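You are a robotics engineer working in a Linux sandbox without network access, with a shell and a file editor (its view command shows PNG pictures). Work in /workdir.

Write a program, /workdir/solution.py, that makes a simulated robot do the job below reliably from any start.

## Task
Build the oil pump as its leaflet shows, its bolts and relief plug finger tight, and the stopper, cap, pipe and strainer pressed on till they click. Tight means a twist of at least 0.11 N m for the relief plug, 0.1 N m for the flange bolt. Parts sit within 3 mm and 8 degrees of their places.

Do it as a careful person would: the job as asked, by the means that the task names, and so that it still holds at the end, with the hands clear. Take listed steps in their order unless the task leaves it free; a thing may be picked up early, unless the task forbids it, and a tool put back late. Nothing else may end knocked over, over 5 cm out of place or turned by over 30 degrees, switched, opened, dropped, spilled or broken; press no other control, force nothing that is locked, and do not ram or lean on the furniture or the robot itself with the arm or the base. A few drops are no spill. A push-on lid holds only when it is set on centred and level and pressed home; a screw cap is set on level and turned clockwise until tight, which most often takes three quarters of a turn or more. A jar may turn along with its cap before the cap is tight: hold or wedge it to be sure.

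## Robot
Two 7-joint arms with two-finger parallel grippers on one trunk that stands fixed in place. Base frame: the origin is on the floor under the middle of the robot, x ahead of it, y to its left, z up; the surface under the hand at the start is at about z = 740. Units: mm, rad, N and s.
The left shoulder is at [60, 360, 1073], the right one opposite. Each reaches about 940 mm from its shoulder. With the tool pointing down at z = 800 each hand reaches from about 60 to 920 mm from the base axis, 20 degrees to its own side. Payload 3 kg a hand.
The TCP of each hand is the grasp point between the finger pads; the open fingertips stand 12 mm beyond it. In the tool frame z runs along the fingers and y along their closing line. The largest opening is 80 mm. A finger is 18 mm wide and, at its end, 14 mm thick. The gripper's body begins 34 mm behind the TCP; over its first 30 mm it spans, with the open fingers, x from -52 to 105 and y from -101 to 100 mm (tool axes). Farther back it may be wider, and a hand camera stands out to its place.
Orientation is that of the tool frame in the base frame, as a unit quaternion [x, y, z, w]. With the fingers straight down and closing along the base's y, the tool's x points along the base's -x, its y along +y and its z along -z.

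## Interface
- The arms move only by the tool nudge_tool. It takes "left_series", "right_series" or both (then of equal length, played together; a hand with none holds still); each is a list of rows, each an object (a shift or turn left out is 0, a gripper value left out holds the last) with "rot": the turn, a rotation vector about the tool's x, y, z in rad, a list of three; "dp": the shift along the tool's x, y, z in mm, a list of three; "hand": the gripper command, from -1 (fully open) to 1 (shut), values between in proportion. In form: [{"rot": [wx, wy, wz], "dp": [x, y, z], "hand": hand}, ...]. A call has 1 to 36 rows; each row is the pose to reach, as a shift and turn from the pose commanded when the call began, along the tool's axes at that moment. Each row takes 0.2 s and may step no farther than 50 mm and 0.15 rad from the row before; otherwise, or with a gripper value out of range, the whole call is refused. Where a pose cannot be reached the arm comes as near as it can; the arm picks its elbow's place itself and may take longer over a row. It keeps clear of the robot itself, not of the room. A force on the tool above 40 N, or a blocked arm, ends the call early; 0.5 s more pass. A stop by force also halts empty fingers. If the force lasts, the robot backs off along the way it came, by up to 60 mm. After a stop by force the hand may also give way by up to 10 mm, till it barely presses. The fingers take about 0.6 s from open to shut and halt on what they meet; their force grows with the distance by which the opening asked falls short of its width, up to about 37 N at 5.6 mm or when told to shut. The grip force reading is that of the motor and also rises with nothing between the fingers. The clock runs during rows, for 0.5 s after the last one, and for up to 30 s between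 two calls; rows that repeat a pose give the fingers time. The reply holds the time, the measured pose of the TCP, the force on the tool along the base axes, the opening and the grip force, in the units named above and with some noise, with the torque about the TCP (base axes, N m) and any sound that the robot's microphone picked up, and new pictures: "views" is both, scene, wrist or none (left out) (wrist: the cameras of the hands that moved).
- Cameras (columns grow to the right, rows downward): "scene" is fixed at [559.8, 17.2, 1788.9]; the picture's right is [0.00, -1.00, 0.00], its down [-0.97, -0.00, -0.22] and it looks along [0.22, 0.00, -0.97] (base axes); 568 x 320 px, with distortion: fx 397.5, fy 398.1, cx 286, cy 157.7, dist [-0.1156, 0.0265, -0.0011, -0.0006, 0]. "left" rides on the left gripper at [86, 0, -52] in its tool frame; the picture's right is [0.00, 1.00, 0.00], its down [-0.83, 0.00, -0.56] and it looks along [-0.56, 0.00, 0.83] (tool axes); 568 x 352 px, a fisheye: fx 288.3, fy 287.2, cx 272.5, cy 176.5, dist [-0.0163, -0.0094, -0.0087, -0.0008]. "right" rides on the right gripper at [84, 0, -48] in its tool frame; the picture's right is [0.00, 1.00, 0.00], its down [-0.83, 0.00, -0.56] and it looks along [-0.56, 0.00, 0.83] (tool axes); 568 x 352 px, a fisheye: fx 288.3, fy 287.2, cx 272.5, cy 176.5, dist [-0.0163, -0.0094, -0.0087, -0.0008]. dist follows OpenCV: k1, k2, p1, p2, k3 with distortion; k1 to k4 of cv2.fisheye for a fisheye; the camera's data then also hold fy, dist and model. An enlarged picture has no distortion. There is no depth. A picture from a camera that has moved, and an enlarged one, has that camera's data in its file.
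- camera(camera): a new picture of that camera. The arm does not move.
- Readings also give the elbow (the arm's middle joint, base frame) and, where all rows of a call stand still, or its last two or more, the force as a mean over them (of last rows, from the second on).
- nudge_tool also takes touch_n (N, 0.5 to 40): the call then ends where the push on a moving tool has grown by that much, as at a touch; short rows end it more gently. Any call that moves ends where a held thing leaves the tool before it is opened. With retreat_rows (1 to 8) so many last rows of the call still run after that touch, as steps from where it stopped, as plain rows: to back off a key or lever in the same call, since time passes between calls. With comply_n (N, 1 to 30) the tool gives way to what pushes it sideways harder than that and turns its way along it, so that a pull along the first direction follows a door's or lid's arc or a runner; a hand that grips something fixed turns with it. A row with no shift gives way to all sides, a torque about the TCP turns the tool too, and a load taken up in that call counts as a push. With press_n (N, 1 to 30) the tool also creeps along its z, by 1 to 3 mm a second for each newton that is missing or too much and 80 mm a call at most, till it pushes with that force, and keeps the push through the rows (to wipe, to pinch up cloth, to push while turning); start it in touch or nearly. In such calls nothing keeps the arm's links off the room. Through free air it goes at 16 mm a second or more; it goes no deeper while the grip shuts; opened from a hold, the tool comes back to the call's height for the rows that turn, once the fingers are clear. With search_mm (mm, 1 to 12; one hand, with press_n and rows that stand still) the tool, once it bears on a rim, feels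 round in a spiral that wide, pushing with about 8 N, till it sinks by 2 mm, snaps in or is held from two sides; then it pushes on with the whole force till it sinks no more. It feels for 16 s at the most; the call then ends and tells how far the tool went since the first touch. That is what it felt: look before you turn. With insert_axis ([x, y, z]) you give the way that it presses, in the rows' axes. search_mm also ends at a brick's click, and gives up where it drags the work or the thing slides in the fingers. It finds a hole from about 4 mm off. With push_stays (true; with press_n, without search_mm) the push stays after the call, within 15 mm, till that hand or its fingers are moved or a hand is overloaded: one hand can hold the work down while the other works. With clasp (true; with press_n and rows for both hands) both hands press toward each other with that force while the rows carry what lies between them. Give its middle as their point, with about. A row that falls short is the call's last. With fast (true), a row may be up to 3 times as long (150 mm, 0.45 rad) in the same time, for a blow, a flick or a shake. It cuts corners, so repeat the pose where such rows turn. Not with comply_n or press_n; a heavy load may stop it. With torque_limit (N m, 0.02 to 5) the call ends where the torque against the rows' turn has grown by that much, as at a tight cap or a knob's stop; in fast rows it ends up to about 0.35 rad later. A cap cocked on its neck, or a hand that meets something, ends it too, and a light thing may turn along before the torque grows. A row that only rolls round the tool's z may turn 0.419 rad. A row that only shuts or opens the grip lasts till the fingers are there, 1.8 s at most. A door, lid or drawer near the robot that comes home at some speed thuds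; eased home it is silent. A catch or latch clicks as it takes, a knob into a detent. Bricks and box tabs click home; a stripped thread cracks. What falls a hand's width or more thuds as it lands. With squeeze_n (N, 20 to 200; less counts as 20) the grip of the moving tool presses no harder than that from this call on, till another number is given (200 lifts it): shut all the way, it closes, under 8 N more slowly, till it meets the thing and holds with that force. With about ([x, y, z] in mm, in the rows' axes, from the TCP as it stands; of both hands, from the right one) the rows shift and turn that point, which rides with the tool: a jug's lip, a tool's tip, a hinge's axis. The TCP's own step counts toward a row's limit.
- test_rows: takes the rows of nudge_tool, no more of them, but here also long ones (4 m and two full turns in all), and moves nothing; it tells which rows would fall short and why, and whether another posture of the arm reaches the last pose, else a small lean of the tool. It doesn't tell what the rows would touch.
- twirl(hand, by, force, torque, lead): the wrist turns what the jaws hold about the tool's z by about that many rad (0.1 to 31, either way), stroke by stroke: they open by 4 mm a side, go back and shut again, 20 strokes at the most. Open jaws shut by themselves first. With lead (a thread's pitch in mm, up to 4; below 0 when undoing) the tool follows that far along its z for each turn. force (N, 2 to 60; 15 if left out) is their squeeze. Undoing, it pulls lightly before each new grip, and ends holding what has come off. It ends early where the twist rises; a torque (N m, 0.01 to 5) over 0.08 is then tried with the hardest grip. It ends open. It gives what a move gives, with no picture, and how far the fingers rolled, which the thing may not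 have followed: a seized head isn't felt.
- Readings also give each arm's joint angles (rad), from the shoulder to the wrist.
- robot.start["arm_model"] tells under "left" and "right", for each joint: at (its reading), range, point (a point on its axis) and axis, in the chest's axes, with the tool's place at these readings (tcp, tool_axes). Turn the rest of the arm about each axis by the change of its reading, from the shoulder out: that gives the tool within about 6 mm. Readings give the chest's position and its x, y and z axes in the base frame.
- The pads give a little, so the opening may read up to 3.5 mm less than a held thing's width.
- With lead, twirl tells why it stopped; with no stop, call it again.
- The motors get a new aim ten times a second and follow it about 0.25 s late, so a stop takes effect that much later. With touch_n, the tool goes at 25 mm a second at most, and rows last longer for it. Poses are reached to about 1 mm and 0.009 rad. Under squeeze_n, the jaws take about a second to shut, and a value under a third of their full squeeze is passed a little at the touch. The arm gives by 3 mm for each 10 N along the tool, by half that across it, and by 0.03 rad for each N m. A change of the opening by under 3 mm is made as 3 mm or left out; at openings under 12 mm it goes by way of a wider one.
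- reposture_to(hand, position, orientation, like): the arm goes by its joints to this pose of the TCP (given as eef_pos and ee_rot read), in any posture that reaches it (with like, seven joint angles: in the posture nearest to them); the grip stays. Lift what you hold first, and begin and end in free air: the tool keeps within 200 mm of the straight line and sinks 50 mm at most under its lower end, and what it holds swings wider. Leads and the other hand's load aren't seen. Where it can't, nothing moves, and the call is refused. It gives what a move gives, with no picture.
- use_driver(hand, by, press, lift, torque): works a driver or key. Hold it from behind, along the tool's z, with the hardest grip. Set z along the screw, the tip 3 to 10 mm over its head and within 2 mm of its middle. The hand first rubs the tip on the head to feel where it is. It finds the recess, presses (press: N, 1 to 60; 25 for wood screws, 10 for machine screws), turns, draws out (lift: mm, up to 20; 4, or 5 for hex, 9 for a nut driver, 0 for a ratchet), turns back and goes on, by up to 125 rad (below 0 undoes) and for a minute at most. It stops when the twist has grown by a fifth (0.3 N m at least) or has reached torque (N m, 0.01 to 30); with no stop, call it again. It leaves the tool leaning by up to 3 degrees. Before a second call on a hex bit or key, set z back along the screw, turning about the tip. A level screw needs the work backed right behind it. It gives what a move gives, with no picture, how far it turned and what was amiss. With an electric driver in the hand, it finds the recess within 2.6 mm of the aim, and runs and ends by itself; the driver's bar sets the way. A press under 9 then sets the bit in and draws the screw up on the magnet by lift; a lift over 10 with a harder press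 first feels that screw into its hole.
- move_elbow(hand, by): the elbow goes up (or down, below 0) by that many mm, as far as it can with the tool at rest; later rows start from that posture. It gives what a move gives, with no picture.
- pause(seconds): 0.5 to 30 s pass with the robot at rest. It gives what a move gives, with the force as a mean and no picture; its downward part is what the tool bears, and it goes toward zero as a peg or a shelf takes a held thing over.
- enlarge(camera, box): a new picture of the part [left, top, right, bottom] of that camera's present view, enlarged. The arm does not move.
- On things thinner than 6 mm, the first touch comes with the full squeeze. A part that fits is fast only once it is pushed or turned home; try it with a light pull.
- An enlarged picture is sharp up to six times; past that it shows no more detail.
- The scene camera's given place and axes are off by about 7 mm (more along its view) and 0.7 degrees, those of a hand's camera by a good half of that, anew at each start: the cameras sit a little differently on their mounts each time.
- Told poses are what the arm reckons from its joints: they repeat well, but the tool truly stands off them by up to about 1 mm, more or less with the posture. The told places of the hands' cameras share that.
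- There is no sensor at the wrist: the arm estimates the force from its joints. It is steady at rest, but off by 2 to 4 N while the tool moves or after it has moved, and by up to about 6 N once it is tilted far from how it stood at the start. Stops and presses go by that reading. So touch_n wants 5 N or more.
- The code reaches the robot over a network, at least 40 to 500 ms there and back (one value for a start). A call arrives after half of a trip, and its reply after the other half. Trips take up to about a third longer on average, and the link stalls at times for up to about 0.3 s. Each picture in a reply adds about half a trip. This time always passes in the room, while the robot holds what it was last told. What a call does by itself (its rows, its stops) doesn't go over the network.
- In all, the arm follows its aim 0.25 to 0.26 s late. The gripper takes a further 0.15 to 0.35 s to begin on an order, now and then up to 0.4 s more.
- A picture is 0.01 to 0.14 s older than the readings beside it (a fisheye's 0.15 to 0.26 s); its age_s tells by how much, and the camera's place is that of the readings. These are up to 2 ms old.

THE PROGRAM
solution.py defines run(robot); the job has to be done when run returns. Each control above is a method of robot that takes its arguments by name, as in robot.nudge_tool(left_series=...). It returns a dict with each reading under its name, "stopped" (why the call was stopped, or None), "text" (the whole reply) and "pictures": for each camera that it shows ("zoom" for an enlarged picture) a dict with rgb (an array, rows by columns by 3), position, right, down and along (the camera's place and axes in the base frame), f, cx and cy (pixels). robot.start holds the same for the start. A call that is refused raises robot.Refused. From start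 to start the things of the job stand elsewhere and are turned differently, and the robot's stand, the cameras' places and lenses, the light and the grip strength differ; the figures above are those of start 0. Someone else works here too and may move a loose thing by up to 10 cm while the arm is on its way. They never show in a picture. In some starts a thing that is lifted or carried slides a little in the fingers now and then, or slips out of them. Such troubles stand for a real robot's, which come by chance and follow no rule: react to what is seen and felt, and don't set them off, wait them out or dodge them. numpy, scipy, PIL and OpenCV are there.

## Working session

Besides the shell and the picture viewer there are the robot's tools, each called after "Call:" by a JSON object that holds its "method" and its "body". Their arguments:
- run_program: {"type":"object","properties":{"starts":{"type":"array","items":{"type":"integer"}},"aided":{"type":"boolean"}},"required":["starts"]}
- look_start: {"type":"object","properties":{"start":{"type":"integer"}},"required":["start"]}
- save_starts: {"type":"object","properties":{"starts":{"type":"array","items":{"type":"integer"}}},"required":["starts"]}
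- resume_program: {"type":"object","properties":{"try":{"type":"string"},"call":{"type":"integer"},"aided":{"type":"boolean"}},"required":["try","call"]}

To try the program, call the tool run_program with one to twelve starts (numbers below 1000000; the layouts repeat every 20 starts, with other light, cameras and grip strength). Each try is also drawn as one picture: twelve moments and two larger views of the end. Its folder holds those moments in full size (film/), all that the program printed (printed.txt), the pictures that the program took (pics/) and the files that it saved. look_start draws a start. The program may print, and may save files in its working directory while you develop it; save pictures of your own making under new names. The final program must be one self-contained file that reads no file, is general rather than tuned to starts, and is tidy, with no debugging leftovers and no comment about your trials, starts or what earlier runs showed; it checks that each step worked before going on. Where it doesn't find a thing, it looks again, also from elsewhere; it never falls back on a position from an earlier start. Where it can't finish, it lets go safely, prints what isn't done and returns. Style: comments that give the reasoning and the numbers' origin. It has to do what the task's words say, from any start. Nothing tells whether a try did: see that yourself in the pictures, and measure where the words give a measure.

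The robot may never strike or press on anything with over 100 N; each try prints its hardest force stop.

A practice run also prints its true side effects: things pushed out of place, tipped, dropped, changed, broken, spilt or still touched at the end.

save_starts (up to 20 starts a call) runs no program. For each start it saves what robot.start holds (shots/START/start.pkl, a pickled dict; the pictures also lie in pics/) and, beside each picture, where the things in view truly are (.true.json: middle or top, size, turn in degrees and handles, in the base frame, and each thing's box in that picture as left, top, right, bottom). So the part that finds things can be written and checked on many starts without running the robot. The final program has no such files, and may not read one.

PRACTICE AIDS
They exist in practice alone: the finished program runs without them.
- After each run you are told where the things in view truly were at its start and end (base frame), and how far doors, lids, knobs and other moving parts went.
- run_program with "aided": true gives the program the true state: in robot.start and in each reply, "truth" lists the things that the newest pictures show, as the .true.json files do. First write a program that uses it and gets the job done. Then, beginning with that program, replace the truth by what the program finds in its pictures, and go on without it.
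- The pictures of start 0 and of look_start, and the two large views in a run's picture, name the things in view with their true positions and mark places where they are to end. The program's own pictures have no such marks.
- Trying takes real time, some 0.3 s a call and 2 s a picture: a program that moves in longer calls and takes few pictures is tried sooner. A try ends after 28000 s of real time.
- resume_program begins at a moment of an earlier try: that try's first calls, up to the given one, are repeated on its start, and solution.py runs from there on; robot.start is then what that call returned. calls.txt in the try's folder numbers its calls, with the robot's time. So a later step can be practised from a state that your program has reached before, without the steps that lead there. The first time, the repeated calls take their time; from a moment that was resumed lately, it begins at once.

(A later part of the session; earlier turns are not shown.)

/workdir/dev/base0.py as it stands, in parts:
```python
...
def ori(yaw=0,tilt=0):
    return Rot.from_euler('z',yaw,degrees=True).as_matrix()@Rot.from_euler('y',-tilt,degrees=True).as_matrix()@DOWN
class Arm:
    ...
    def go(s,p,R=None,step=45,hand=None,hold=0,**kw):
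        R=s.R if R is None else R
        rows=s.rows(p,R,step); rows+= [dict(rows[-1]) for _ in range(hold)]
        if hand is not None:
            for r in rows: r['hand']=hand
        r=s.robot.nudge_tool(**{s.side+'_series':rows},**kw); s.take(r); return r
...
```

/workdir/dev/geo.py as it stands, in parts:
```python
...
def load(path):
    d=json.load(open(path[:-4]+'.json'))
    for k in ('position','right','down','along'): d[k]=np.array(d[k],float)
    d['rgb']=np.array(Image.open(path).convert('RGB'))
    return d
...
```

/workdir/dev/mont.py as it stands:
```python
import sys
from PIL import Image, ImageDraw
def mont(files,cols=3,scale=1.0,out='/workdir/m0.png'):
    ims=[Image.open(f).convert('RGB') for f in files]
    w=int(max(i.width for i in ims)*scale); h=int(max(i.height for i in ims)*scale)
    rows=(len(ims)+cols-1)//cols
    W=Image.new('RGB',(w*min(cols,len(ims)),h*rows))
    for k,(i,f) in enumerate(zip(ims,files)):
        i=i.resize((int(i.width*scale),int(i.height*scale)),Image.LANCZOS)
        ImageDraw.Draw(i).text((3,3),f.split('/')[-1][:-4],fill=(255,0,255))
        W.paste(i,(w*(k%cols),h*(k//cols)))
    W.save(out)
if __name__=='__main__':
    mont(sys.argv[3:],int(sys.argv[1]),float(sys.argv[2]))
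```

View /workdir/m0.png

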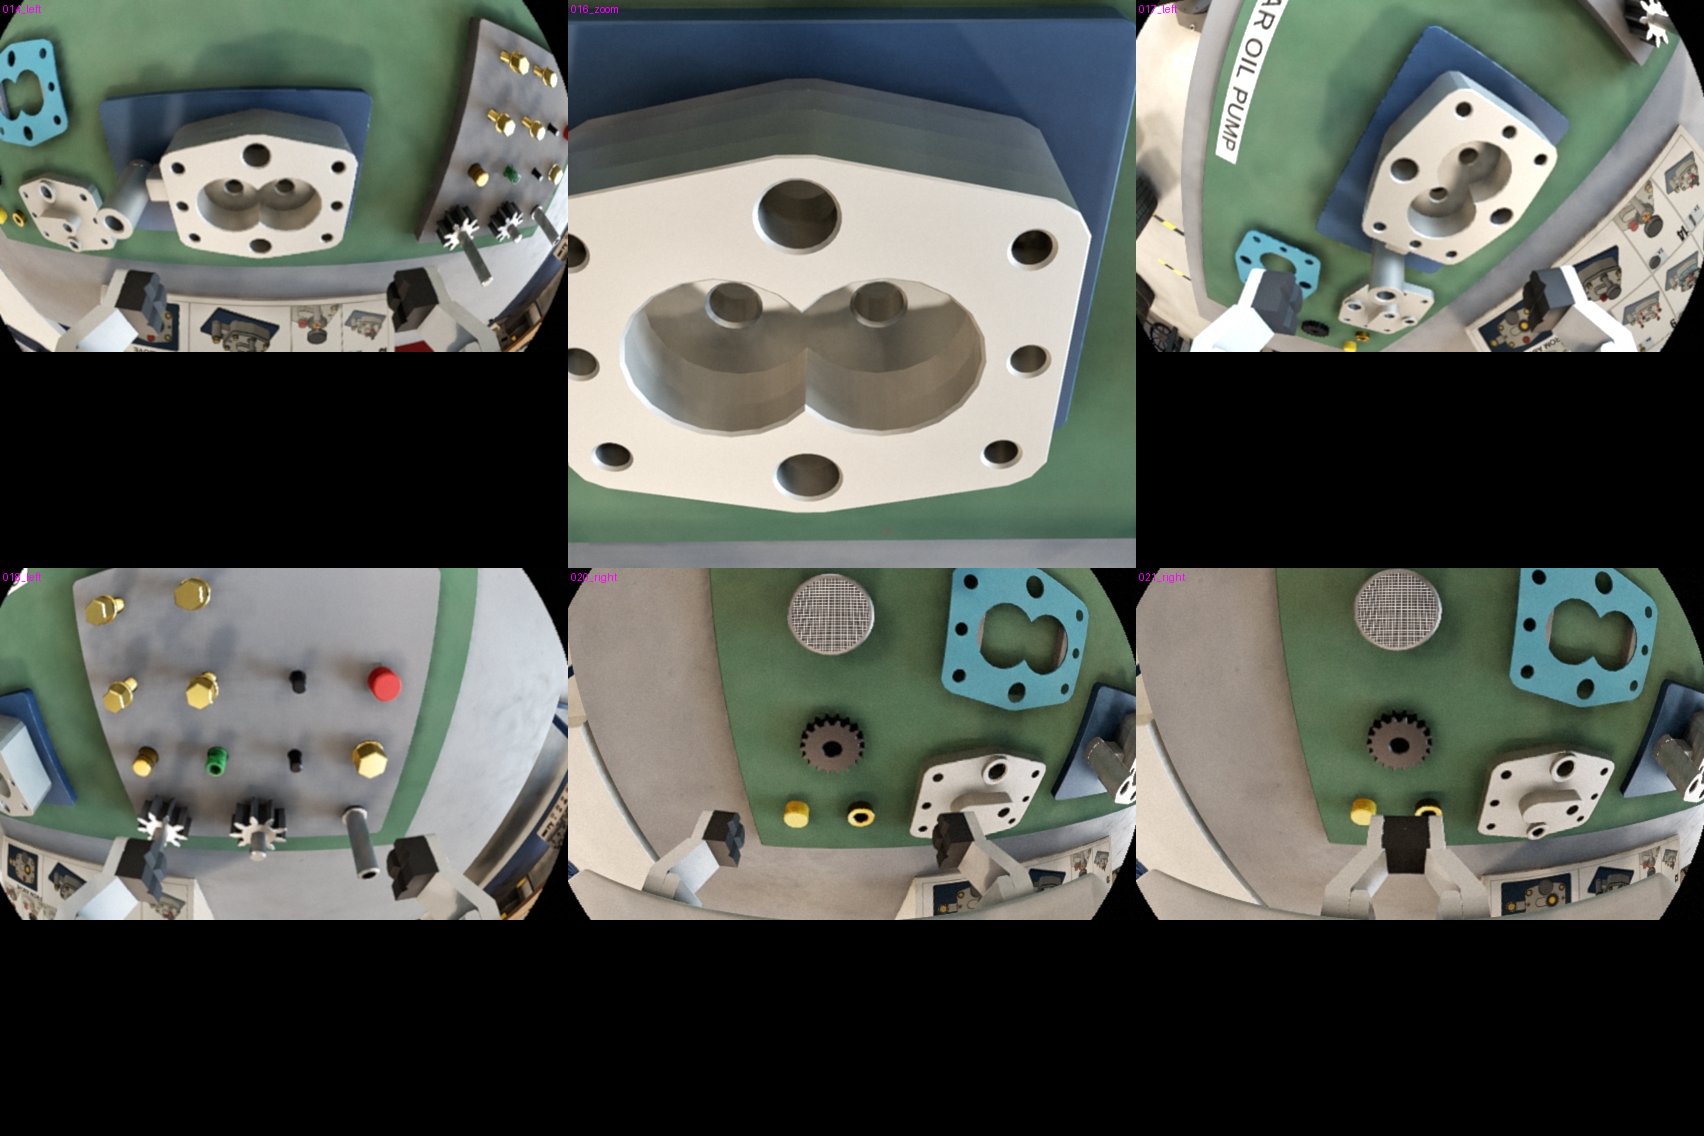

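```bash
cd /workdir; cat runs/003_start0/pics/016_zoom.json; echo; cat runs/003_start0/pics/014_left.json; cat >> dev/base0.py <<'E'
class Cam:
    def __init__(s,robot,arm):
        s.robot=robot; s.arm=arm; p=robot.start['pictures'][arm.side]
        s.t=arm.R.T@(p['position']-arm.p); s.Q=arm.R.T@np.column_stack([p['right'],p['down'],p['along']]); s.K=p
    def px(s,X):
        c=(s.arm.R@s.Q).T@(np.array(X,float)-s.arm.p-s.arm.R@s.t)
        r=np.hypot(c[0],c[1]); th=np.arctan2(r,c[2]); k=s.K['dist']
        td=th*(1+k[0]*th**2+k[1]*th**4+k[2]*th**6+k[3]*th**8)
        return s.K['cx']+s.K['f']*td*c[0]/r, s.K['cy']+s.K['fy']*td*c[1]/r, np.linalg.norm(c)
    def zoom(s,X,half):
        u,v,d=s.px(X); h=max(20,s.K['f']*half/d)
        box=[int(max(0,u-h)),int(max(0,v-h)),int(min(568,u+h)),int(min(352,v+h))]
        r=s.robot.enlarge(camera=s.arm.side,box=box)
        return r['pictures']['zoom']
E
cat dev/base0.py > solution.py; cat >> solution.py <<'E'
def run(robot):
    L=Arm(robot,'left'); R=Arm(robot,'right'); CL=Cam(robot,L); CR=Cam(robot,R)
    CL.zoom(L.p+L.R@[0,42,0],20); CL.zoom(L.p+L.R@[0,-42,0],20)
    # oblique views of tray
    L.go((790,290,860),ori(0,0)); L.go((790,290,860),ori(0,0))
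    CL.zoom((835,240,800),60); CL.zoom((835,318,790),40); CL.zoom((835,395,800),50)
    L.go((790,250,830),ori(0,0)); CL.zoom((775,265,775),45);
    L.go((740,370,820),ori(0,0)); CL.zoom((775,370,775),45); CL.zoom((720,370,775),45)
    L.go((740,250,830),ori(0,0)); CL.zoom((720,240,780),25)
    L.go((740,250,900),ori(0,0))
    R.go((720,-290,810),ori(0,0));
    CR.zoom((850,-297,757),45); CR.zoom((780,-295,757),35); CR.zoom((835,-168,765),70);  CR.zoom((695,-168,755),70); CR.zoom((695,-295,760),40)
    R.go((620,-290,800),ori(0,20));  CR.zoom((695,-295,760),40)
    R.go((600,-168,800),ori(0,20));  CR.zoom((695,-168,755),80)
    R.go((600,-168,860),ori(0,20))
    R.go((680,-80,860),ori(30,20)); CR.zoom((780,0,790),100)
E
```

```text
{"position": [653.1, 60.7, 952.0], "right": [0.0001, 1.0, -0.0003], "down": [0.8278, 0.0001, 0.561], "along": [0.561, -0.0003, -0.8278], "f": 813.9, "cx": 275.8, "cy": 272.9, "age_s": 0.203}
{"position": [653.0, 60.6, 952.1], "right": [0.0002, 1.0, -0.0003], "down": [0.8278, -0.0, 0.561], "along": [0.561, -0.0004, -0.8278], "f": 288.3, "cx": 272.5, "cy": 176.5, "fy": 287.2, "dist": [-0.0163, -0.0094, -0.0087, -0.0008], "model": "fisheye", "age_s": 0.176}
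```

Call:
{"method": "run_program", "body": {"starts": [0]}}

```text
start 0: the program ran to its end; ended at 21 s after 28 calls; force stops 0; side effects: none; picture: runs/004_start0/film.png
truly, at the start (base frame, mm): long shafted gear middle [835.0, 240.0, 802.0], turned -90.0 degrees; short shafted gear middle [835.0, 318.0, 782.0], turned -90.0 degrees; dowel pin middle [775.0, 344.0, 770.0], turned -90.0 degrees; dowel pin middle [720.0, 344.0, 770.0], turned -90.0 degrees; relief plunger middle [775.0, 240.0, 771.0], turned -90.0 degrees; relief spring middle [775.0, 292.0, 771.0], turned -90.0 degrees; pump gasket middle [695.0, -168.0, 761.0], turned -90.0 degrees; pump cover middle [835.0, -168.0, 765.0], turned -90.0 degrees; shaft collar middle [850.0, -272.0, 757.0], turned -90.0 degrees; drive sprocket middle [780.0, -295.0, 757.0], turned -90.0 degrees; relief plug middle [775.0, 395.0, 770.0], turned -90.0 degrees; flange bolt middle [720.0, 240.0, 773.0], turned -90.0 degrees; flange bolt middle [720.0, 292.0, 773.0], turned -90.0 degrees; flange bolt middle [668.0, 240.0, 773.0], turned -90.0 degrees; flange bolt middle [668.0, 292.0, 773.0], turned -90.0 degrees; outlet stopper middle [720.0, 395.0, 768.0], turned -90.0 degrees
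truly, at the end (base frame, mm): long shafted gear middle [835.0, 240.0, 802.0], turned -90.0 degrees; short shafted gear middle [835.0, 318.0, 782.0], turned -90.0 degrees; dowel pin middle [775.0, 344.0, 770.0], turned -90.0 degrees; dowel pin middle [720.0, 344.0, 770.0], turned -90.0 degrees; relief plunger middle [775.0, 240.0, 771.0], turned -90.0 degrees; relief spring middle [775.0, 292.0, 771.0], turned -90.0 degrees; pump gasket middle [695.0, -168.0, 761.0], turned -90.0 degrees; pump cover middle [835.0, -168.0, 765.0], turned -90.0 degrees; shaft collar middle [850.0, -272.0, 757.0], turned -90.0 degrees; drive sprocket middle [780.0, -295.0, 757.0], turned -90.0 degrees; relief plug middle [775.0, 395.0, 770.0], turned -90.0 degrees; flange bolt middle [720.0, 240.0, 773.0], turned -90.0 degrees; flange bolt middle [720.0, 292.0, 773.0], turned -90.0 degrees; flange bolt middle [668.0, 240.0, 773.0], turned -90.0 degrees; flange bolt middle [668.0, 292.0, 773.0], turned -90.0 degrees; outlet stopper middle [720.0, 395.0, 768.0], turned -90.0 degrees
```

```bash
cd /workdir; python3 dev/mont.py 5 0.7 runs/004_start0/pics/*zoom.png
```

```text
(no output)
```

View /workdir/m0.png

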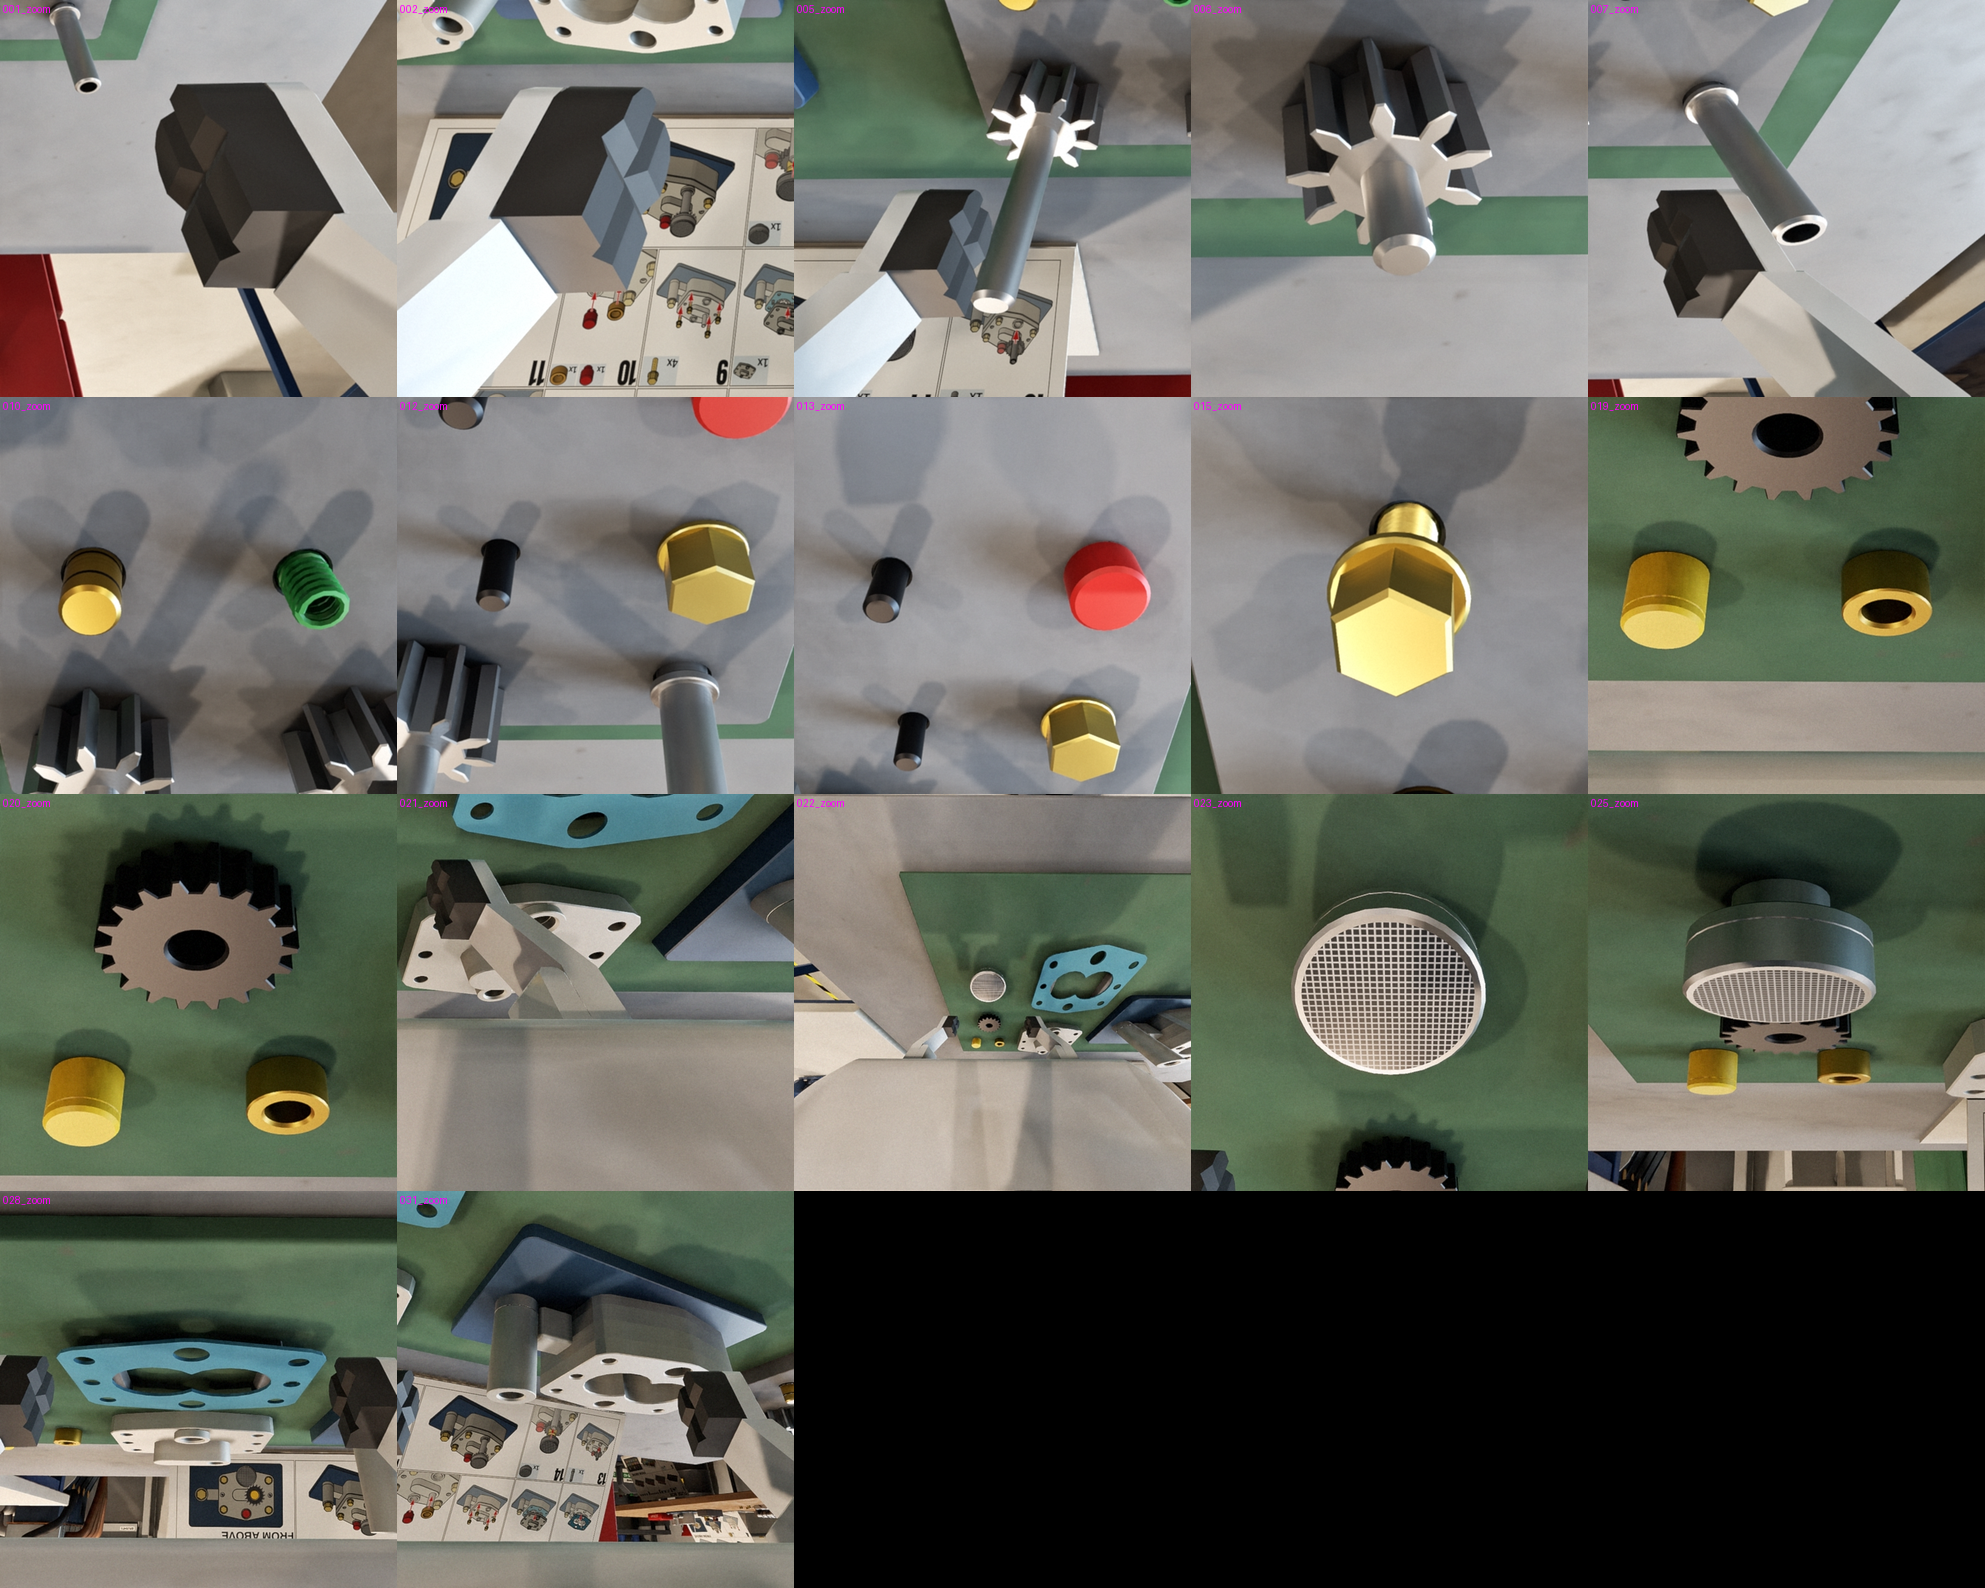

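```bash
cd /workdir; cat dev/base0.py > solution.py; cat >> solution.py <<'E'
import pickle
def run(robot):
    L=Arm(robot,'left'); R=Arm(robot,'right'); CL=Cam(robot,L); CR=Cam(robot,R)
    log=[]
    def shot(A,C,p,Rm,X,h,tag):
        A.go(p,Rm,hold=2); z=C.zoom(X,h); log.append((tag,A.side,A.p,A.R,z,A.r))
    B=(780,45,795)
    for p,y,t in [((760,60,890),0,0),((760,60,890),60,0),((760,60,890),-60,0),((760,60,890),-120,0),((760,60,890),-170,0),((800,45,900),-25,20),((745,60,870),-25,-15),((770,60,960),0,0)]:
        shot(L,CL,p,ori(y,t),B,75,'body')
    L.go((760,250,900),ori(0,0))
    for p,y,t in [((740,20,890),25,0),((740,20,890),-40,0),((740,20,890),90,0),((740,20,890),150,0),((790,40,900),25,20),((730,20,870),25,-15)]:
        shot(R,CR,p,ori(y,t),B,75,'body')
    shot(R,CR,(780,-40,860),ori(20,0),(780,-47,810),25,'tower')
    shot(R,CR,(780,-40,860),ori(100,0),(780,-47,810),25,'tower')
    shot(R,CR,(835,-168,870),ori(0,0),(835,-168,765),72,'cover')
    shot(R,CR,(835,-168,870),ori(90,0),(835,-168,765),72,'cover')
    shot(R,CR,(730,-168,860),ori(0,0),(695,-168,762),72,'gasket')
    shot(R,CR,(695,-130,860),ori(90,0),(695,-168,762),72,'gasket')
    # groove test: dowel, 2 mm off along tool x
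    L.go((722,344,800),ori(0,0),hand=0.3); L.go((722,344,800),ori(0,0)); L.go((722,344,782),ori(0,0),step=10); print(L.p,L.F)
    L.go(L.p,hand=1,squeeze_n=20); print(L.p,L.F,L.gap,L.r['left_grip_force'])
    L.go((722,344,820),step=10); print(L.p,L.F,L.gap,[t for t in L.r['truth'] if 'dowel' in t['name']])
    shot(L,CL,L.p,L.R,L.p+[0,0,-8],20,'held')
    r=robot.camera(camera='left'); print([t for t in r['truth'] if 'dowel' in t['name']])
    pickle.dump(log,open('log.pkl','wb'))
E
```

```text
(no output)
```

Call:
{"method": "run_program", "body": {"starts": [0], "aided": true}}

```text
start 0: the program ran to its end; ended at 77 s after 49 calls; force stops 0; side effects: oilpump dowel1 is still touched; picture: runs/005_start0/film.png
truly, at the start (base frame, mm): long shafted gear middle [835.0, 240.0, 802.0], turned -90.0 degrees; short shafted gear middle [835.0, 318.0, 782.0], turned -90.0 degrees; dowel pin middle [775.0, 344.0, 770.0], turned -90.0 degrees; dowel pin middle [720.0, 344.0, 770.0], turned -90.0 degrees; relief plunger middle [775.0, 240.0, 771.0], turned -90.0 degrees; relief spring middle [775.0, 292.0, 771.0], turned -90.0 degrees; pump gasket middle [695.0, -168.0, 761.0], turned -90.0 degrees; pump cover middle [835.0, -168.0, 765.0], turned -90.0 degrees; shaft collar middle [850.0, -272.0, 757.0], turned -90.0 degrees; drive sprocket middle [780.0, -295.0, 757.0], turned -90.0 degrees; relief plug middle [775.0, 395.0, 770.0], turned -90.0 degrees; flange bolt middle [720.0, 240.0, 773.0], turned -90.0 degrees; flange bolt middle [720.0, 292.0, 773.0], turned -90.0 degrees; flange bolt middle [668.0, 240.0, 773.0], turned -90.0 degrees; flange bolt middle [668.0, 292.0, 773.0], turned -90.0 degrees; outlet stopper middle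 [720.0, 395.0, 768.0], turned -90.0 degrees
truly, at the end (base frame, mm): long shafted gear middle [835.0, 240.0, 802.0], turned -90.0 degrees; short shafted gear middle [835.0, 318.0, 782.0], turned -90.0 degrees; dowel pin middle [719.0, 344.0, 809.0], turned -90.0 degrees; relief plunger middle [775.0, 240.0, 771.0], turned -90.0 degrees; relief spring middle [775.0, 292.0, 771.0], turned -90.0 degrees; pump gasket middle [695.0, -168.0, 761.0], turned -90.0 degrees; pump cover middle [835.0, -168.0, 765.0], turned -90.0 degrees; shaft collar middle [850.0, -272.0, 757.0], turned -90.0 degrees; drive sprocket middle [780.0, -295.0, 757.0], turned -90.0 degrees; relief plug middle [775.0, 395.0, 770.0], turned -90.0 degrees; flange bolt middle [720.0, 240.0, 773.0], turned -90.0 degrees; flange bolt middle [720.0, 292.0, 773.0], turned -90.0 degrees; flange bolt middle [668.0, 240.0, 773.0], turned -90.0 degrees; flange bolt middle [668.0, 292.0, 773.0], turned -90.0 degrees; outlet stopper middle [720.0, 395.0, 768.0], turned -90.0 degrees; retaining cap middle [850.0, -326.0, 759.0], turned -90.0 degrees
[722.1 343.8 781.9] [ 4.   0.5 -0.6]
[722.1 343.7 781.5] [ 4.   0.1 -1.2] 6.9 25.6
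[721.5 343.5 820.8] [ 0.8  1.7 -0.5] 6.9 [{'name': 'dowel pin', 'centre': [775.0, 344.0, 770.0], 'size': [8.0, 8.0, 21.0], 'yaw': -90.0, 'tilt': 0, 'foot_top_z': [760.0, 781.0]}, {'name': 'dowel pin', 'centre': [719.0, 344.0, 809.0], 'size': [8.0, 8.0, 21.0], 'yaw': -90.0, 'tilt': 0, 'foot_top_z': [799.0, 820.0]}]
[{'name': 'dowel pin', 'centre': [775.0, 344.0, 770.0], 'size': [8.0, 8.0, 21.0], 'yaw': -90.0, 'tilt': 0, 'foot_top_z': [760.0, 781.0]}, {'name': 'dowel pin', 'centre': [719.0, 344.0, 809.0], 'size': [8.0, 8.0, 21.0], 'yaw': -90.0, 'tilt': 0, 'foot_top_z': [799.0, 820.0]}]
```

```bash
cd /workdir; python3 dev/mont.py 6 0.55 runs/005_start0/pics/*zoom.png; ls runs/005_start0
```

```text
calls.txt
film
film.png
log.pkl
pics
printed.txt
solution.py
```

View /workdir/m0.png

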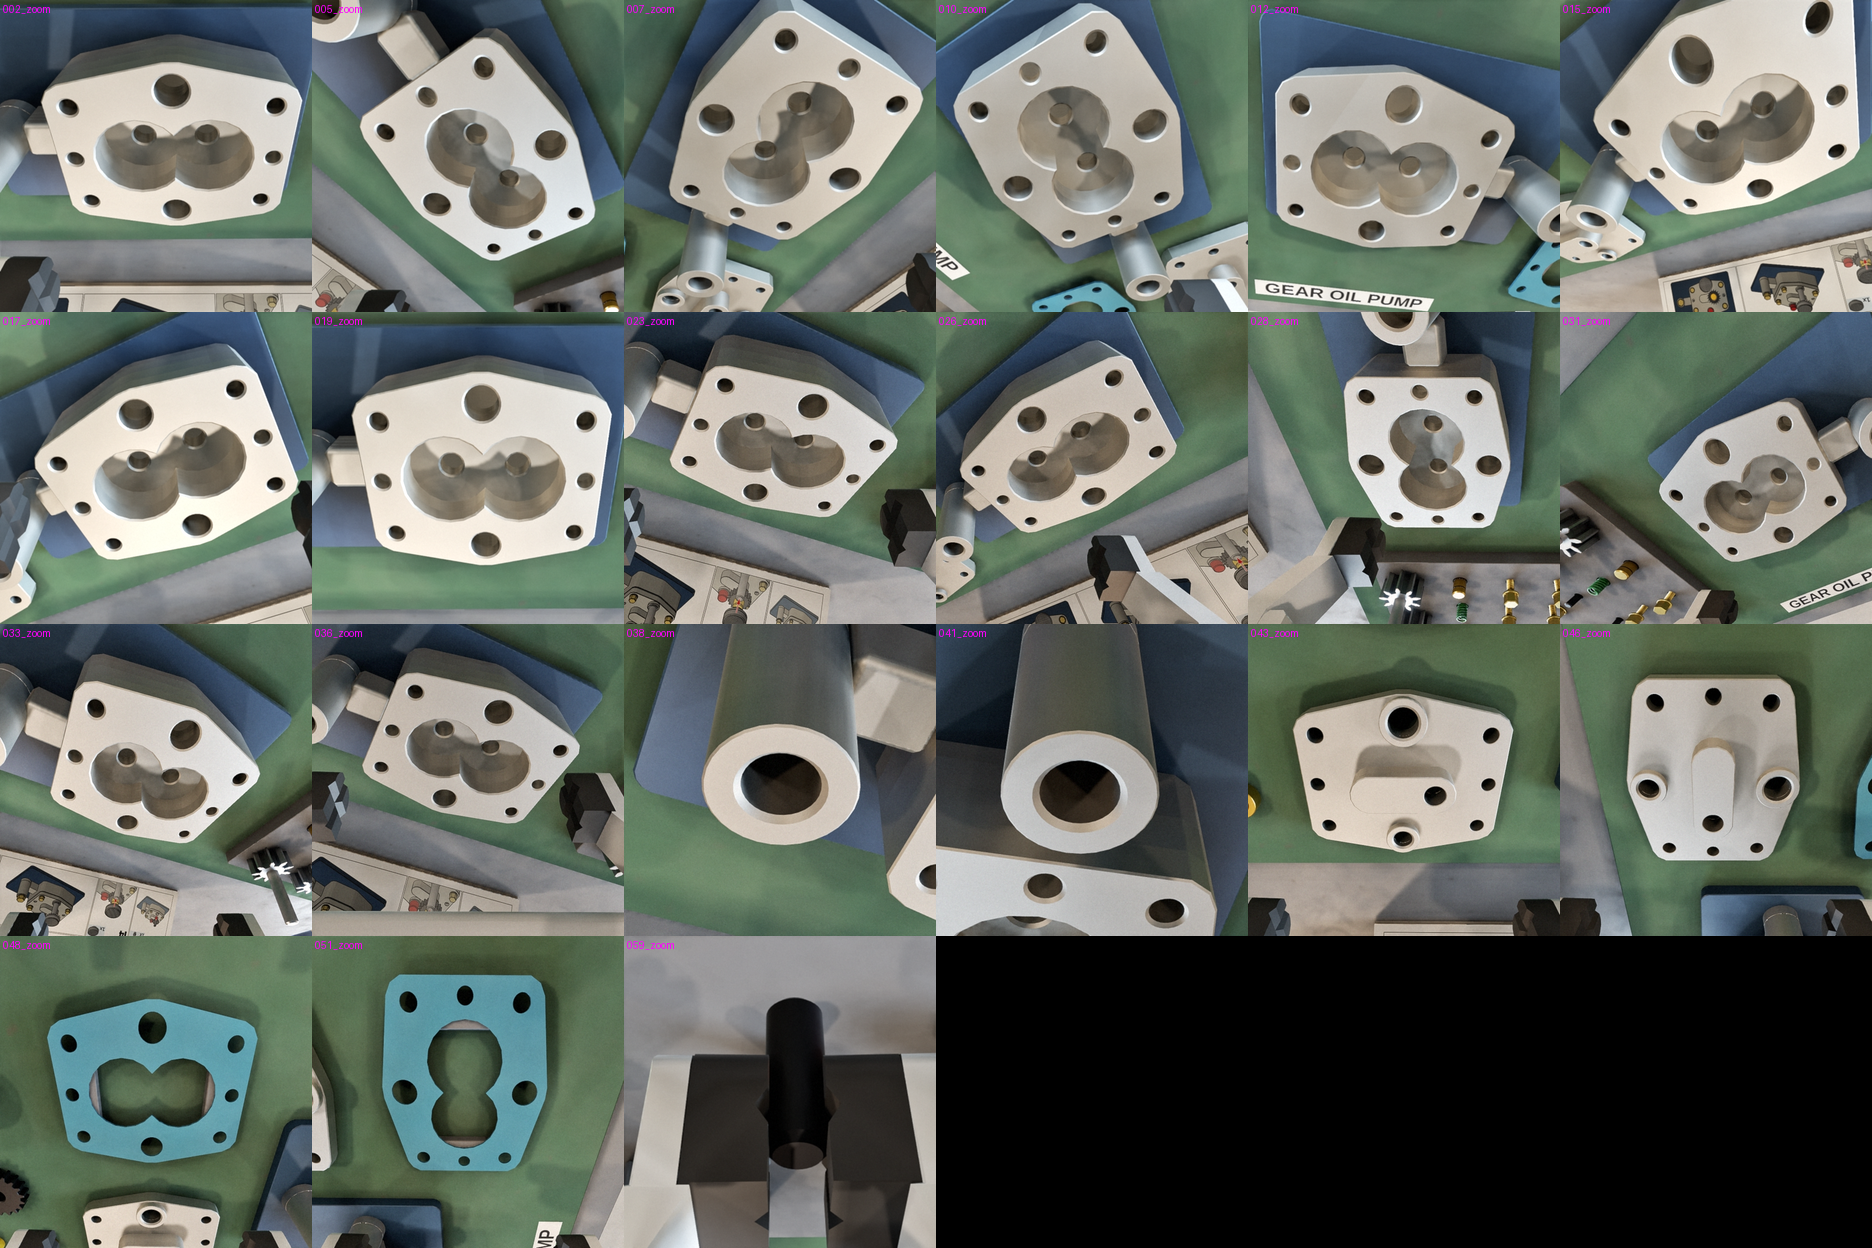

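```bash
cd /workdir; cat > dev/ba.py <<'E'
import pickle,numpy as np,cv2
from scipy.optimize import least_squares
from scipy.spatial.transform import Rotation as Rot
from scipy import ndimage as ndi
np.set_printoptions(precision=2,suppress=True,linewidth=200)
log=pickle.load(open('/workdir/runs/005_start0/log.pkl','rb'))
def pose(z,c):
    Q=np.column_stack([z['right'],z['down'],z['along']]); u,_,vt=np.linalg.svd(Q); Q=u@vt
    return z['position']+Q@c[:3], Q@Rot.from_rotvec(c[3:]).as_matrix()
def proj(z,c,X):
    t,Q=pose(z,c); C=(np.asarray(X)-t)@Q
    return np.stack([z['cx']+z['f']*C[...,0]/C[...,2], z['cy']+z['f']*C[...,1]/C[...,2]],-1)
def rect(z,c,x0,y0,zz,half,res):
    n=int(2*half/res); a=(np.arange(n)-(n-1)/2)*res
    X=np.stack([x0-a[:,None]+0*a[None,:], y0-a[None,:]+0*a[:,None], np.full((n,n),zz)],-1)
    uv=proj(z,c,X).astype(np.float32)
    return cv2.remap(z['rgb'],uv[...,0],uv[...,1],cv2.INTER_CUBIC)
if __name__=='__main__':
    ims=[rect(l[4],np.zeros(6),780,45,795,75,0.5) for l in log if l[0]=='body']
    ims+= [0*ims[0]]*(15-len(ims))
    cv2.imwrite('/workdir/m0.png',np.vstack([np.hstack(ims[i:i+5]) for i in (0,5,10)])[...,::-1])
E
python3 dev/ba.py
```

```text
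(no output)
```

View /workdir/m0.png

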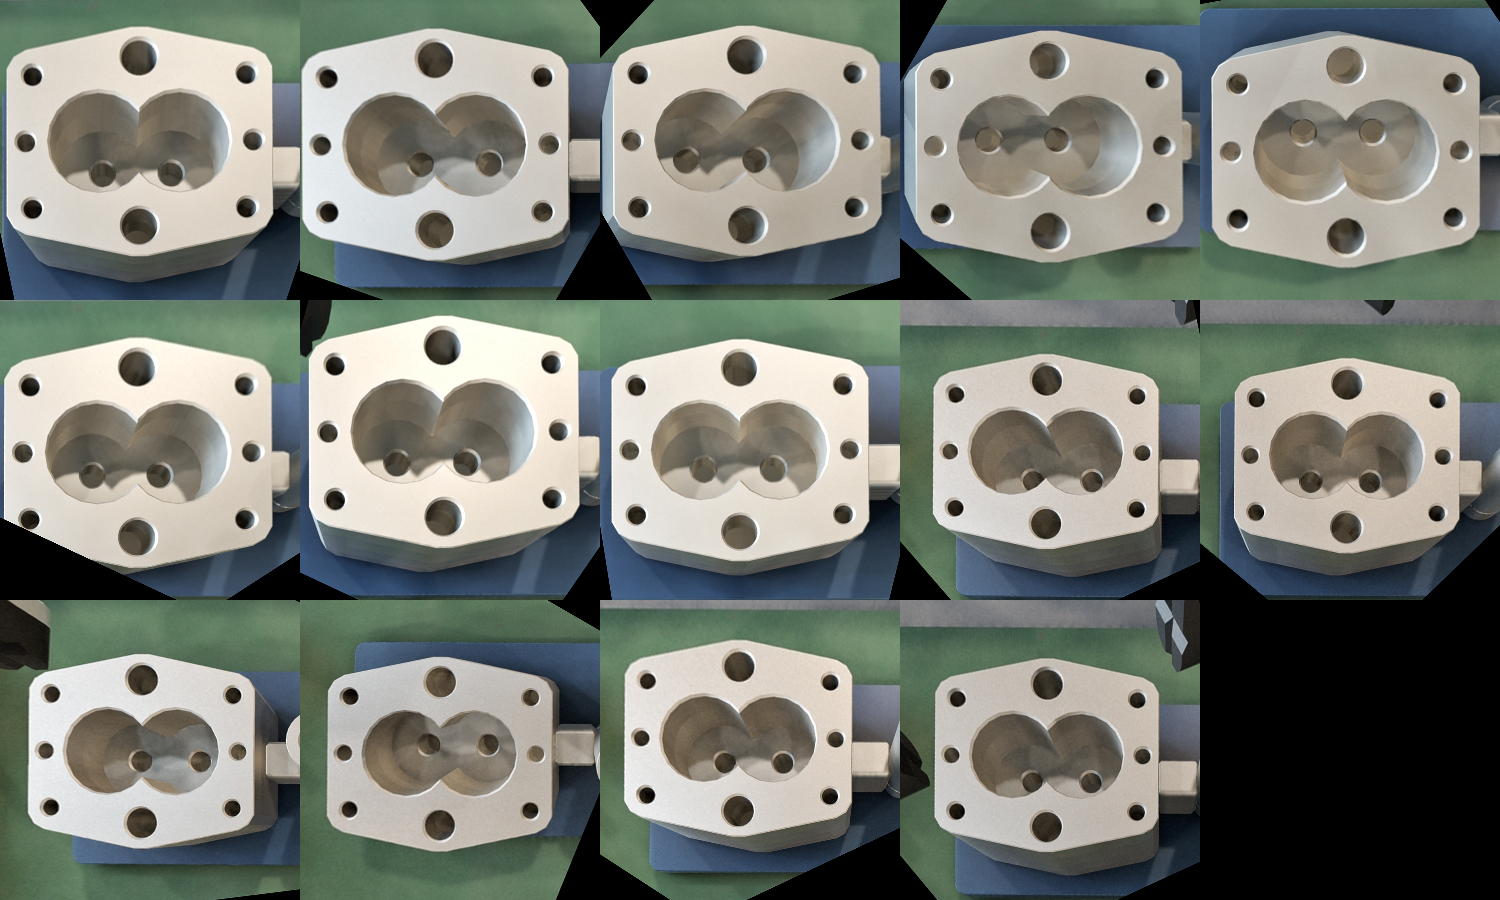

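```bash
cd /workdir; cat > dev/t1.py <<'E'
import sys; sys.path.insert(0,'/workdir/dev')
from ba import *
a=rect(log[7][4],np.zeros(6),780,48,795,70,1/6)
b=rect(log[4][4],np.zeros(6),780,48,795,70,1/6)
cv2.imwrite('/workdir/m0.png',np.hstack([a,b])[...,::-1])
E
python3 dev/t1.py
```

```text
(no output)
```

View /workdir/m0.png

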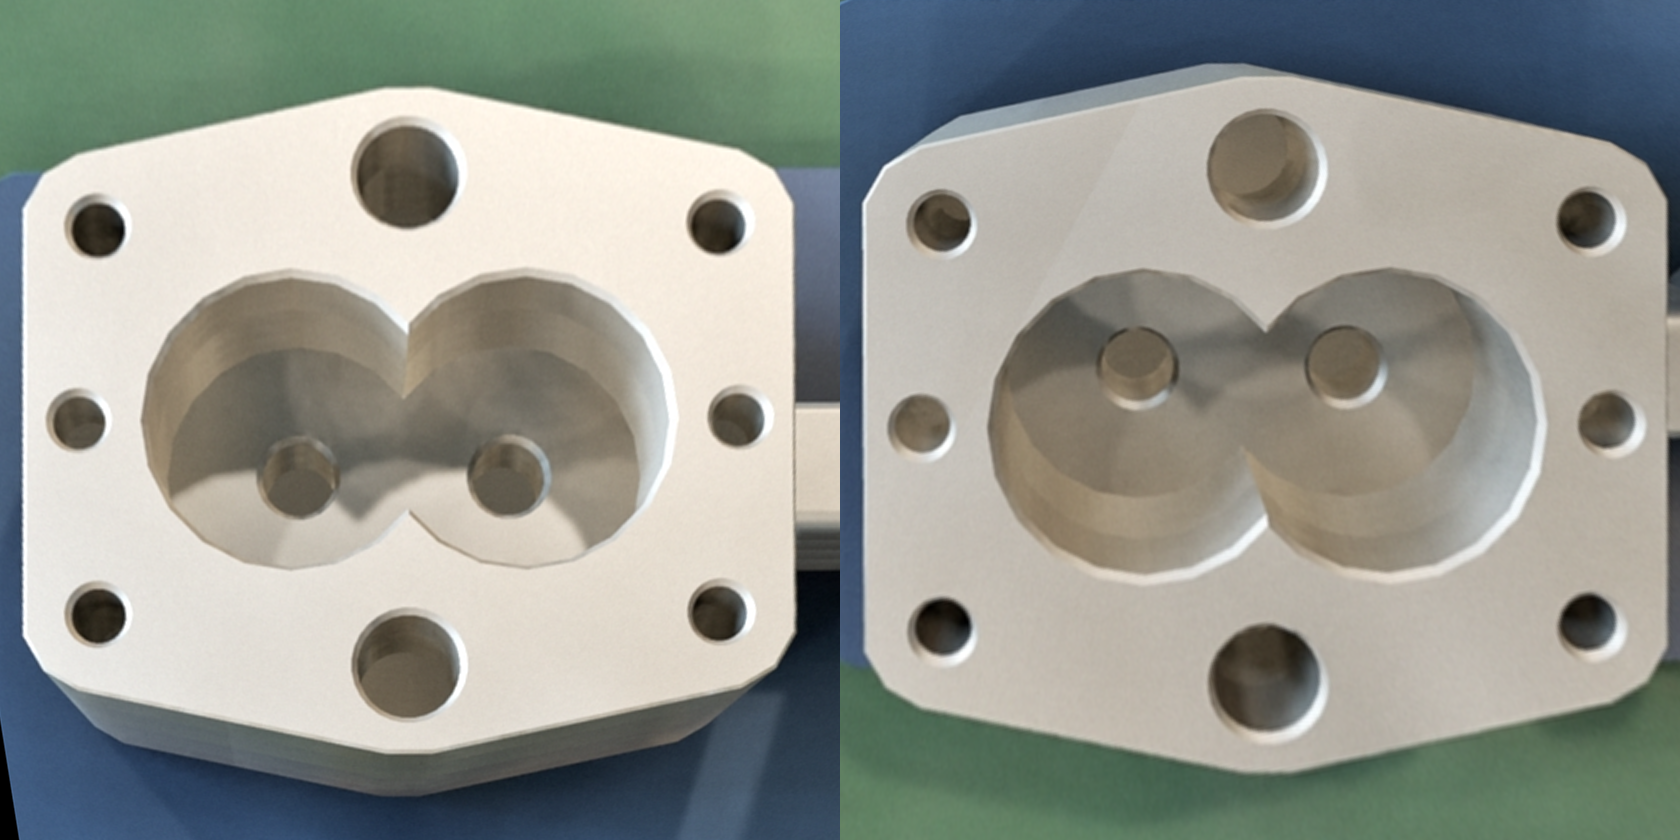

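```bash
cd /workdir; cat > dev/t2.py <<'E'
import sys; sys.path.insert(0,'/workdir/dev')
from ba import *
def circ(c,r,z,n=24):
    a=(np.arange(n)+.5)*2*np.pi/n
    return np.c_[c[0]+r*np.cos(a),c[1]+r*np.sin(a),np.full(n,z)], np.c_[-np.sin(a),np.cos(a),np.zeros(n)]
def seg(a,b,z,n):
    a=np.array(a,float);b=np.array(b,float);t=np.linspace(.1,.9,n)[:,None]
    d=(b-a)/np.linalg.norm(b-a)
    return np.c_[a+t*(b-a),np.full(n,z)],np.tile([d[0],d[1],0],(n,1))
g0=np.array([30,48,51,38,4.2,4.1,7.9,1.0,59.5,41.3,51.3])
def model(g):
    bx,by,dy,px,rb,rd,rp,ch,L,w1,w2=g; E=[]
    for sx in(-1,1):
        for sy in(-1,1):
            E.append(circ((sx*bx,sy*by),rb,-ch)); E.append(seg((sx*w1,sy*51.5),(sx*w2,sy*4),0,16))
        E.append(circ((0,sx*dy),rd,-ch)); E.append(circ((sx*px,0),rp,-ch,32)); E.append(seg((-33,sx*L),(33,sx*L),0,24))
    return np.vstack([e[0] for e in E]),np.vstack([e[1] for e in E])
def place(P,T,b):
    R=Rot.from_rotvec([0,0,b[3]]).as_matrix(); return P@R.T+b[:3],T@R.T
def find(z,c,P,T,rng):
    img=cv2.GaussianBlur(z['rgb'].astype(np.float32),(0,0),0.8)
    u=proj(z,c,P); t=proj(z,c,P+T*.1)-u; t/=np.linalg.norm(t,axis=1)[:,None]; n=np.c_[-t[:,1],t[:,0]]
    s=np.arange(-rng,rng+.01,.5)
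    pr=0
    for k in(-1,0,1):
        q=(u[:,None]+s[None,:,None]*n[:,None]+k*t[:,None]).astype(np.float32)
        pr=pr+cv2.remap(img,q[...,0],q[...,1],cv2.INTER_LINEAR)/3
    gr=np.linalg.norm(pr[:,2:]-pr[:,:-2],axis=2); s=s[1:-1]
    k=np.argmax(gr*np.exp(-(s/rng)**2),1).clip(1,len(s)-2); i=np.arange(len(k))
    for _ in range(3): k=(k+(gr[i,(k+1).clip(0,len(s)-1)]>gr[i,k])-(gr[i,k-1]>gr[i,k])*1).clip(1,len(s)-2)
    a,b,d=gr[i,k-1],gr[i,k],gr[i,k+1]
    off=s[k]+.5*np.clip(.5*(a-d)/np.minimum(a-2*b+d,-1e-3),-1,1)
    ok=(b>10)&(u>rng).all(1)&(u<567-rng).all(1)
    return u+off[:,None]*n,n,ok
def coarse(z,c):
    im=rect(z,c,780,45,795,100,1.0).astype(np.float32).min(2)
    best=(-1,)
    for sc in np.arange(.85,1.2,.02):
        t=np.zeros((160,160),np.uint8); f=lambda x,y:(int(round((79.5-y*sc)*16)),int(round((79.5-x*sc)*16)))
        q=[(33,59.5),(38,57),(41.3,51.5),(51.3,4)]; q=q+[(x,-y) for x,y in q[::-1]]; q=q+[(-x,y) for x,y in q[::-1]]
        cv2.fillPoly(t,[np.array([f(*p) for p in q])],255,cv2.LINE_AA,4)
        for x,y,r in [(sx*30,sy*48,4.5) for sx in(-1,1) for sy in (-1,1)]+[(0,51,4.5),(0,-51,4.5),(38,0,8),(-38,0,8),(0,18,22.5),(0,-18,22.5)]: cv2.circle(t,f(x,y),int(r*sc*16),0 if r<20 else 100,-1,cv2.LINE_AA,4)
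        m=cv2.matchTemplate(im,t.astype(np.float32),cv2.TM_CCOEFF_NORMED); _,v,_,l=cv2.minMaxLoc(m)
        if v>best[0]: best=(v,sc,l)
    v,sc,l=best; X=np.array([780-(l[1]-20),45-(l[0]-20),795.]); t,_=pose(z,c)
    return np.r_[t+(X-t)/sc,0]
V=[l for l in log if l[0]=='body']
obs=[]
for l in V:
    z=l[4]; c=np.zeros(6); b=coarse(z,c); P,T=place(*model(g0),b)
    for rng in(10,6,4,3):
        q,n,ok=find(z,c,P,T,rng)
        r=least_squares(lambda c:((proj(z,c,P)-q)*n).sum(1)[ok],c,loss='cauchy',f_scale=rng/8,x_scale=[1,1,1,.01,.01,.01]); c=r.x
    obs.append((q,n,ok)); print(l[1],b,ok.sum(),np.median(abs(r.fun)).round(2))
def res(x,split=False,free=True):
    P0,T0=model(x[:11]); out=[]
    for l,(q,n,ok) in zip(V,obs):
        o=11 if l[1]=='left' else 22
        P,_=place(P0,T0,x[o+7:o+11]); z=dict(l[4]); z['f']=z['f']*(1+x[o+6]*free)
        out.append(((proj(z,x[o:o+6],P)-q)*n).sum(1)[ok])
    return out if split else np.concatenate(out)
x=np.r_[g0,np.zeros(7),780,50,795,0,np.zeros(7),780,50,795,0]
for free in(True,False):
    r=least_squares(res,x,loss='soft_l1',x_scale='jac',kwargs=dict(free=free)); r=least_squares(res,r.x,loss='cauchy',f_scale=.5,x_scale='jac',kwargs=dict(free=free))
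    print(r.x[:11]); 
    for o in(11,22): print(r.x[o:o+3],np.degrees(r.x[o+3:o+6]),r.x[o+6].round(4),r.x[o+7:o+10],np.degrees(r.x[o+10]).round(2))
    print([np.median(abs(e)).round(2).item() for e in res(r.x,True,free)])
pickle.dump(r.x,open('/workdir/dev/cal5.pkl','wb'))
E
python3 dev/t2.py
```

```text
left [772.87  51.94 809.41   0.  ] 320 0.25
left [776.36  46.24 809.53   0.  ] 320 0.22
left [778.21  56.74 809.54   0.  ] 315 0.33
left [784.13  55.75 809.5    0.  ] 314 0.27
left [786.57  49.78 809.54   0.  ] 319 0.23
left [772.11  54.6  807.26   0.  ] 302 0.18
left [776.56  52.89 811.95   0.  ] 320 0.28
left [773.63  50.65 809.14   0.  ] 320 0.18
right [787.63  51.77 784.33   0.  ] 320 0.23
right [784.68  45.06 784.3    0.  ] 320 0.22
right [781.88  57.5  784.3    0.  ] 320 0.16
right [775.31  55.43 784.33   0.  ] 320 0.16
right [790.32  53.72 788.66   0.  ] 320 0.21
right [784.75  51.24 784.61   0.  ] 320 0.24
[29.95 47.95 50.94 37.95  4.19  4.07  7.93  0.52 59.52 41.48 51.39]
[-1.9  -0.13 12.02] [-0.2   0.24  0.31] -0.0039 [779.61  49.98 801.88] 0.02
[  1.46   4.32 -14.84] [ 0.25  0.12 -0.27] -0.0021 [779.69  50.19 801.23] -0.05
[2.36, 0.35, 0.2, 0.43, 0.5, 0.22, 0.2, 0.14, 0.3, 0.16, 0.26, 0.15, 0.23, 0.86]
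[29.98 47.99 50.97 37.98  4.19  4.08  7.94  0.5  59.56 41.51 51.46]
[-1.89 -0.37 11.65] [-0.21  0.24  0.32] -1011305.7204 [779.62  50.   801.46] 0.01
[  1.46   4.08 -15.09] [ 0.22  0.12 -0.28] -660258.1657 [779.72  50.21 800.93] -0.05
[2.35, 0.31, 0.21, 0.46, 0.52, 0.2, 0.28, 0.22, 0.32, 0.16, 0.28, 0.17, 0.2, 0.89]
```

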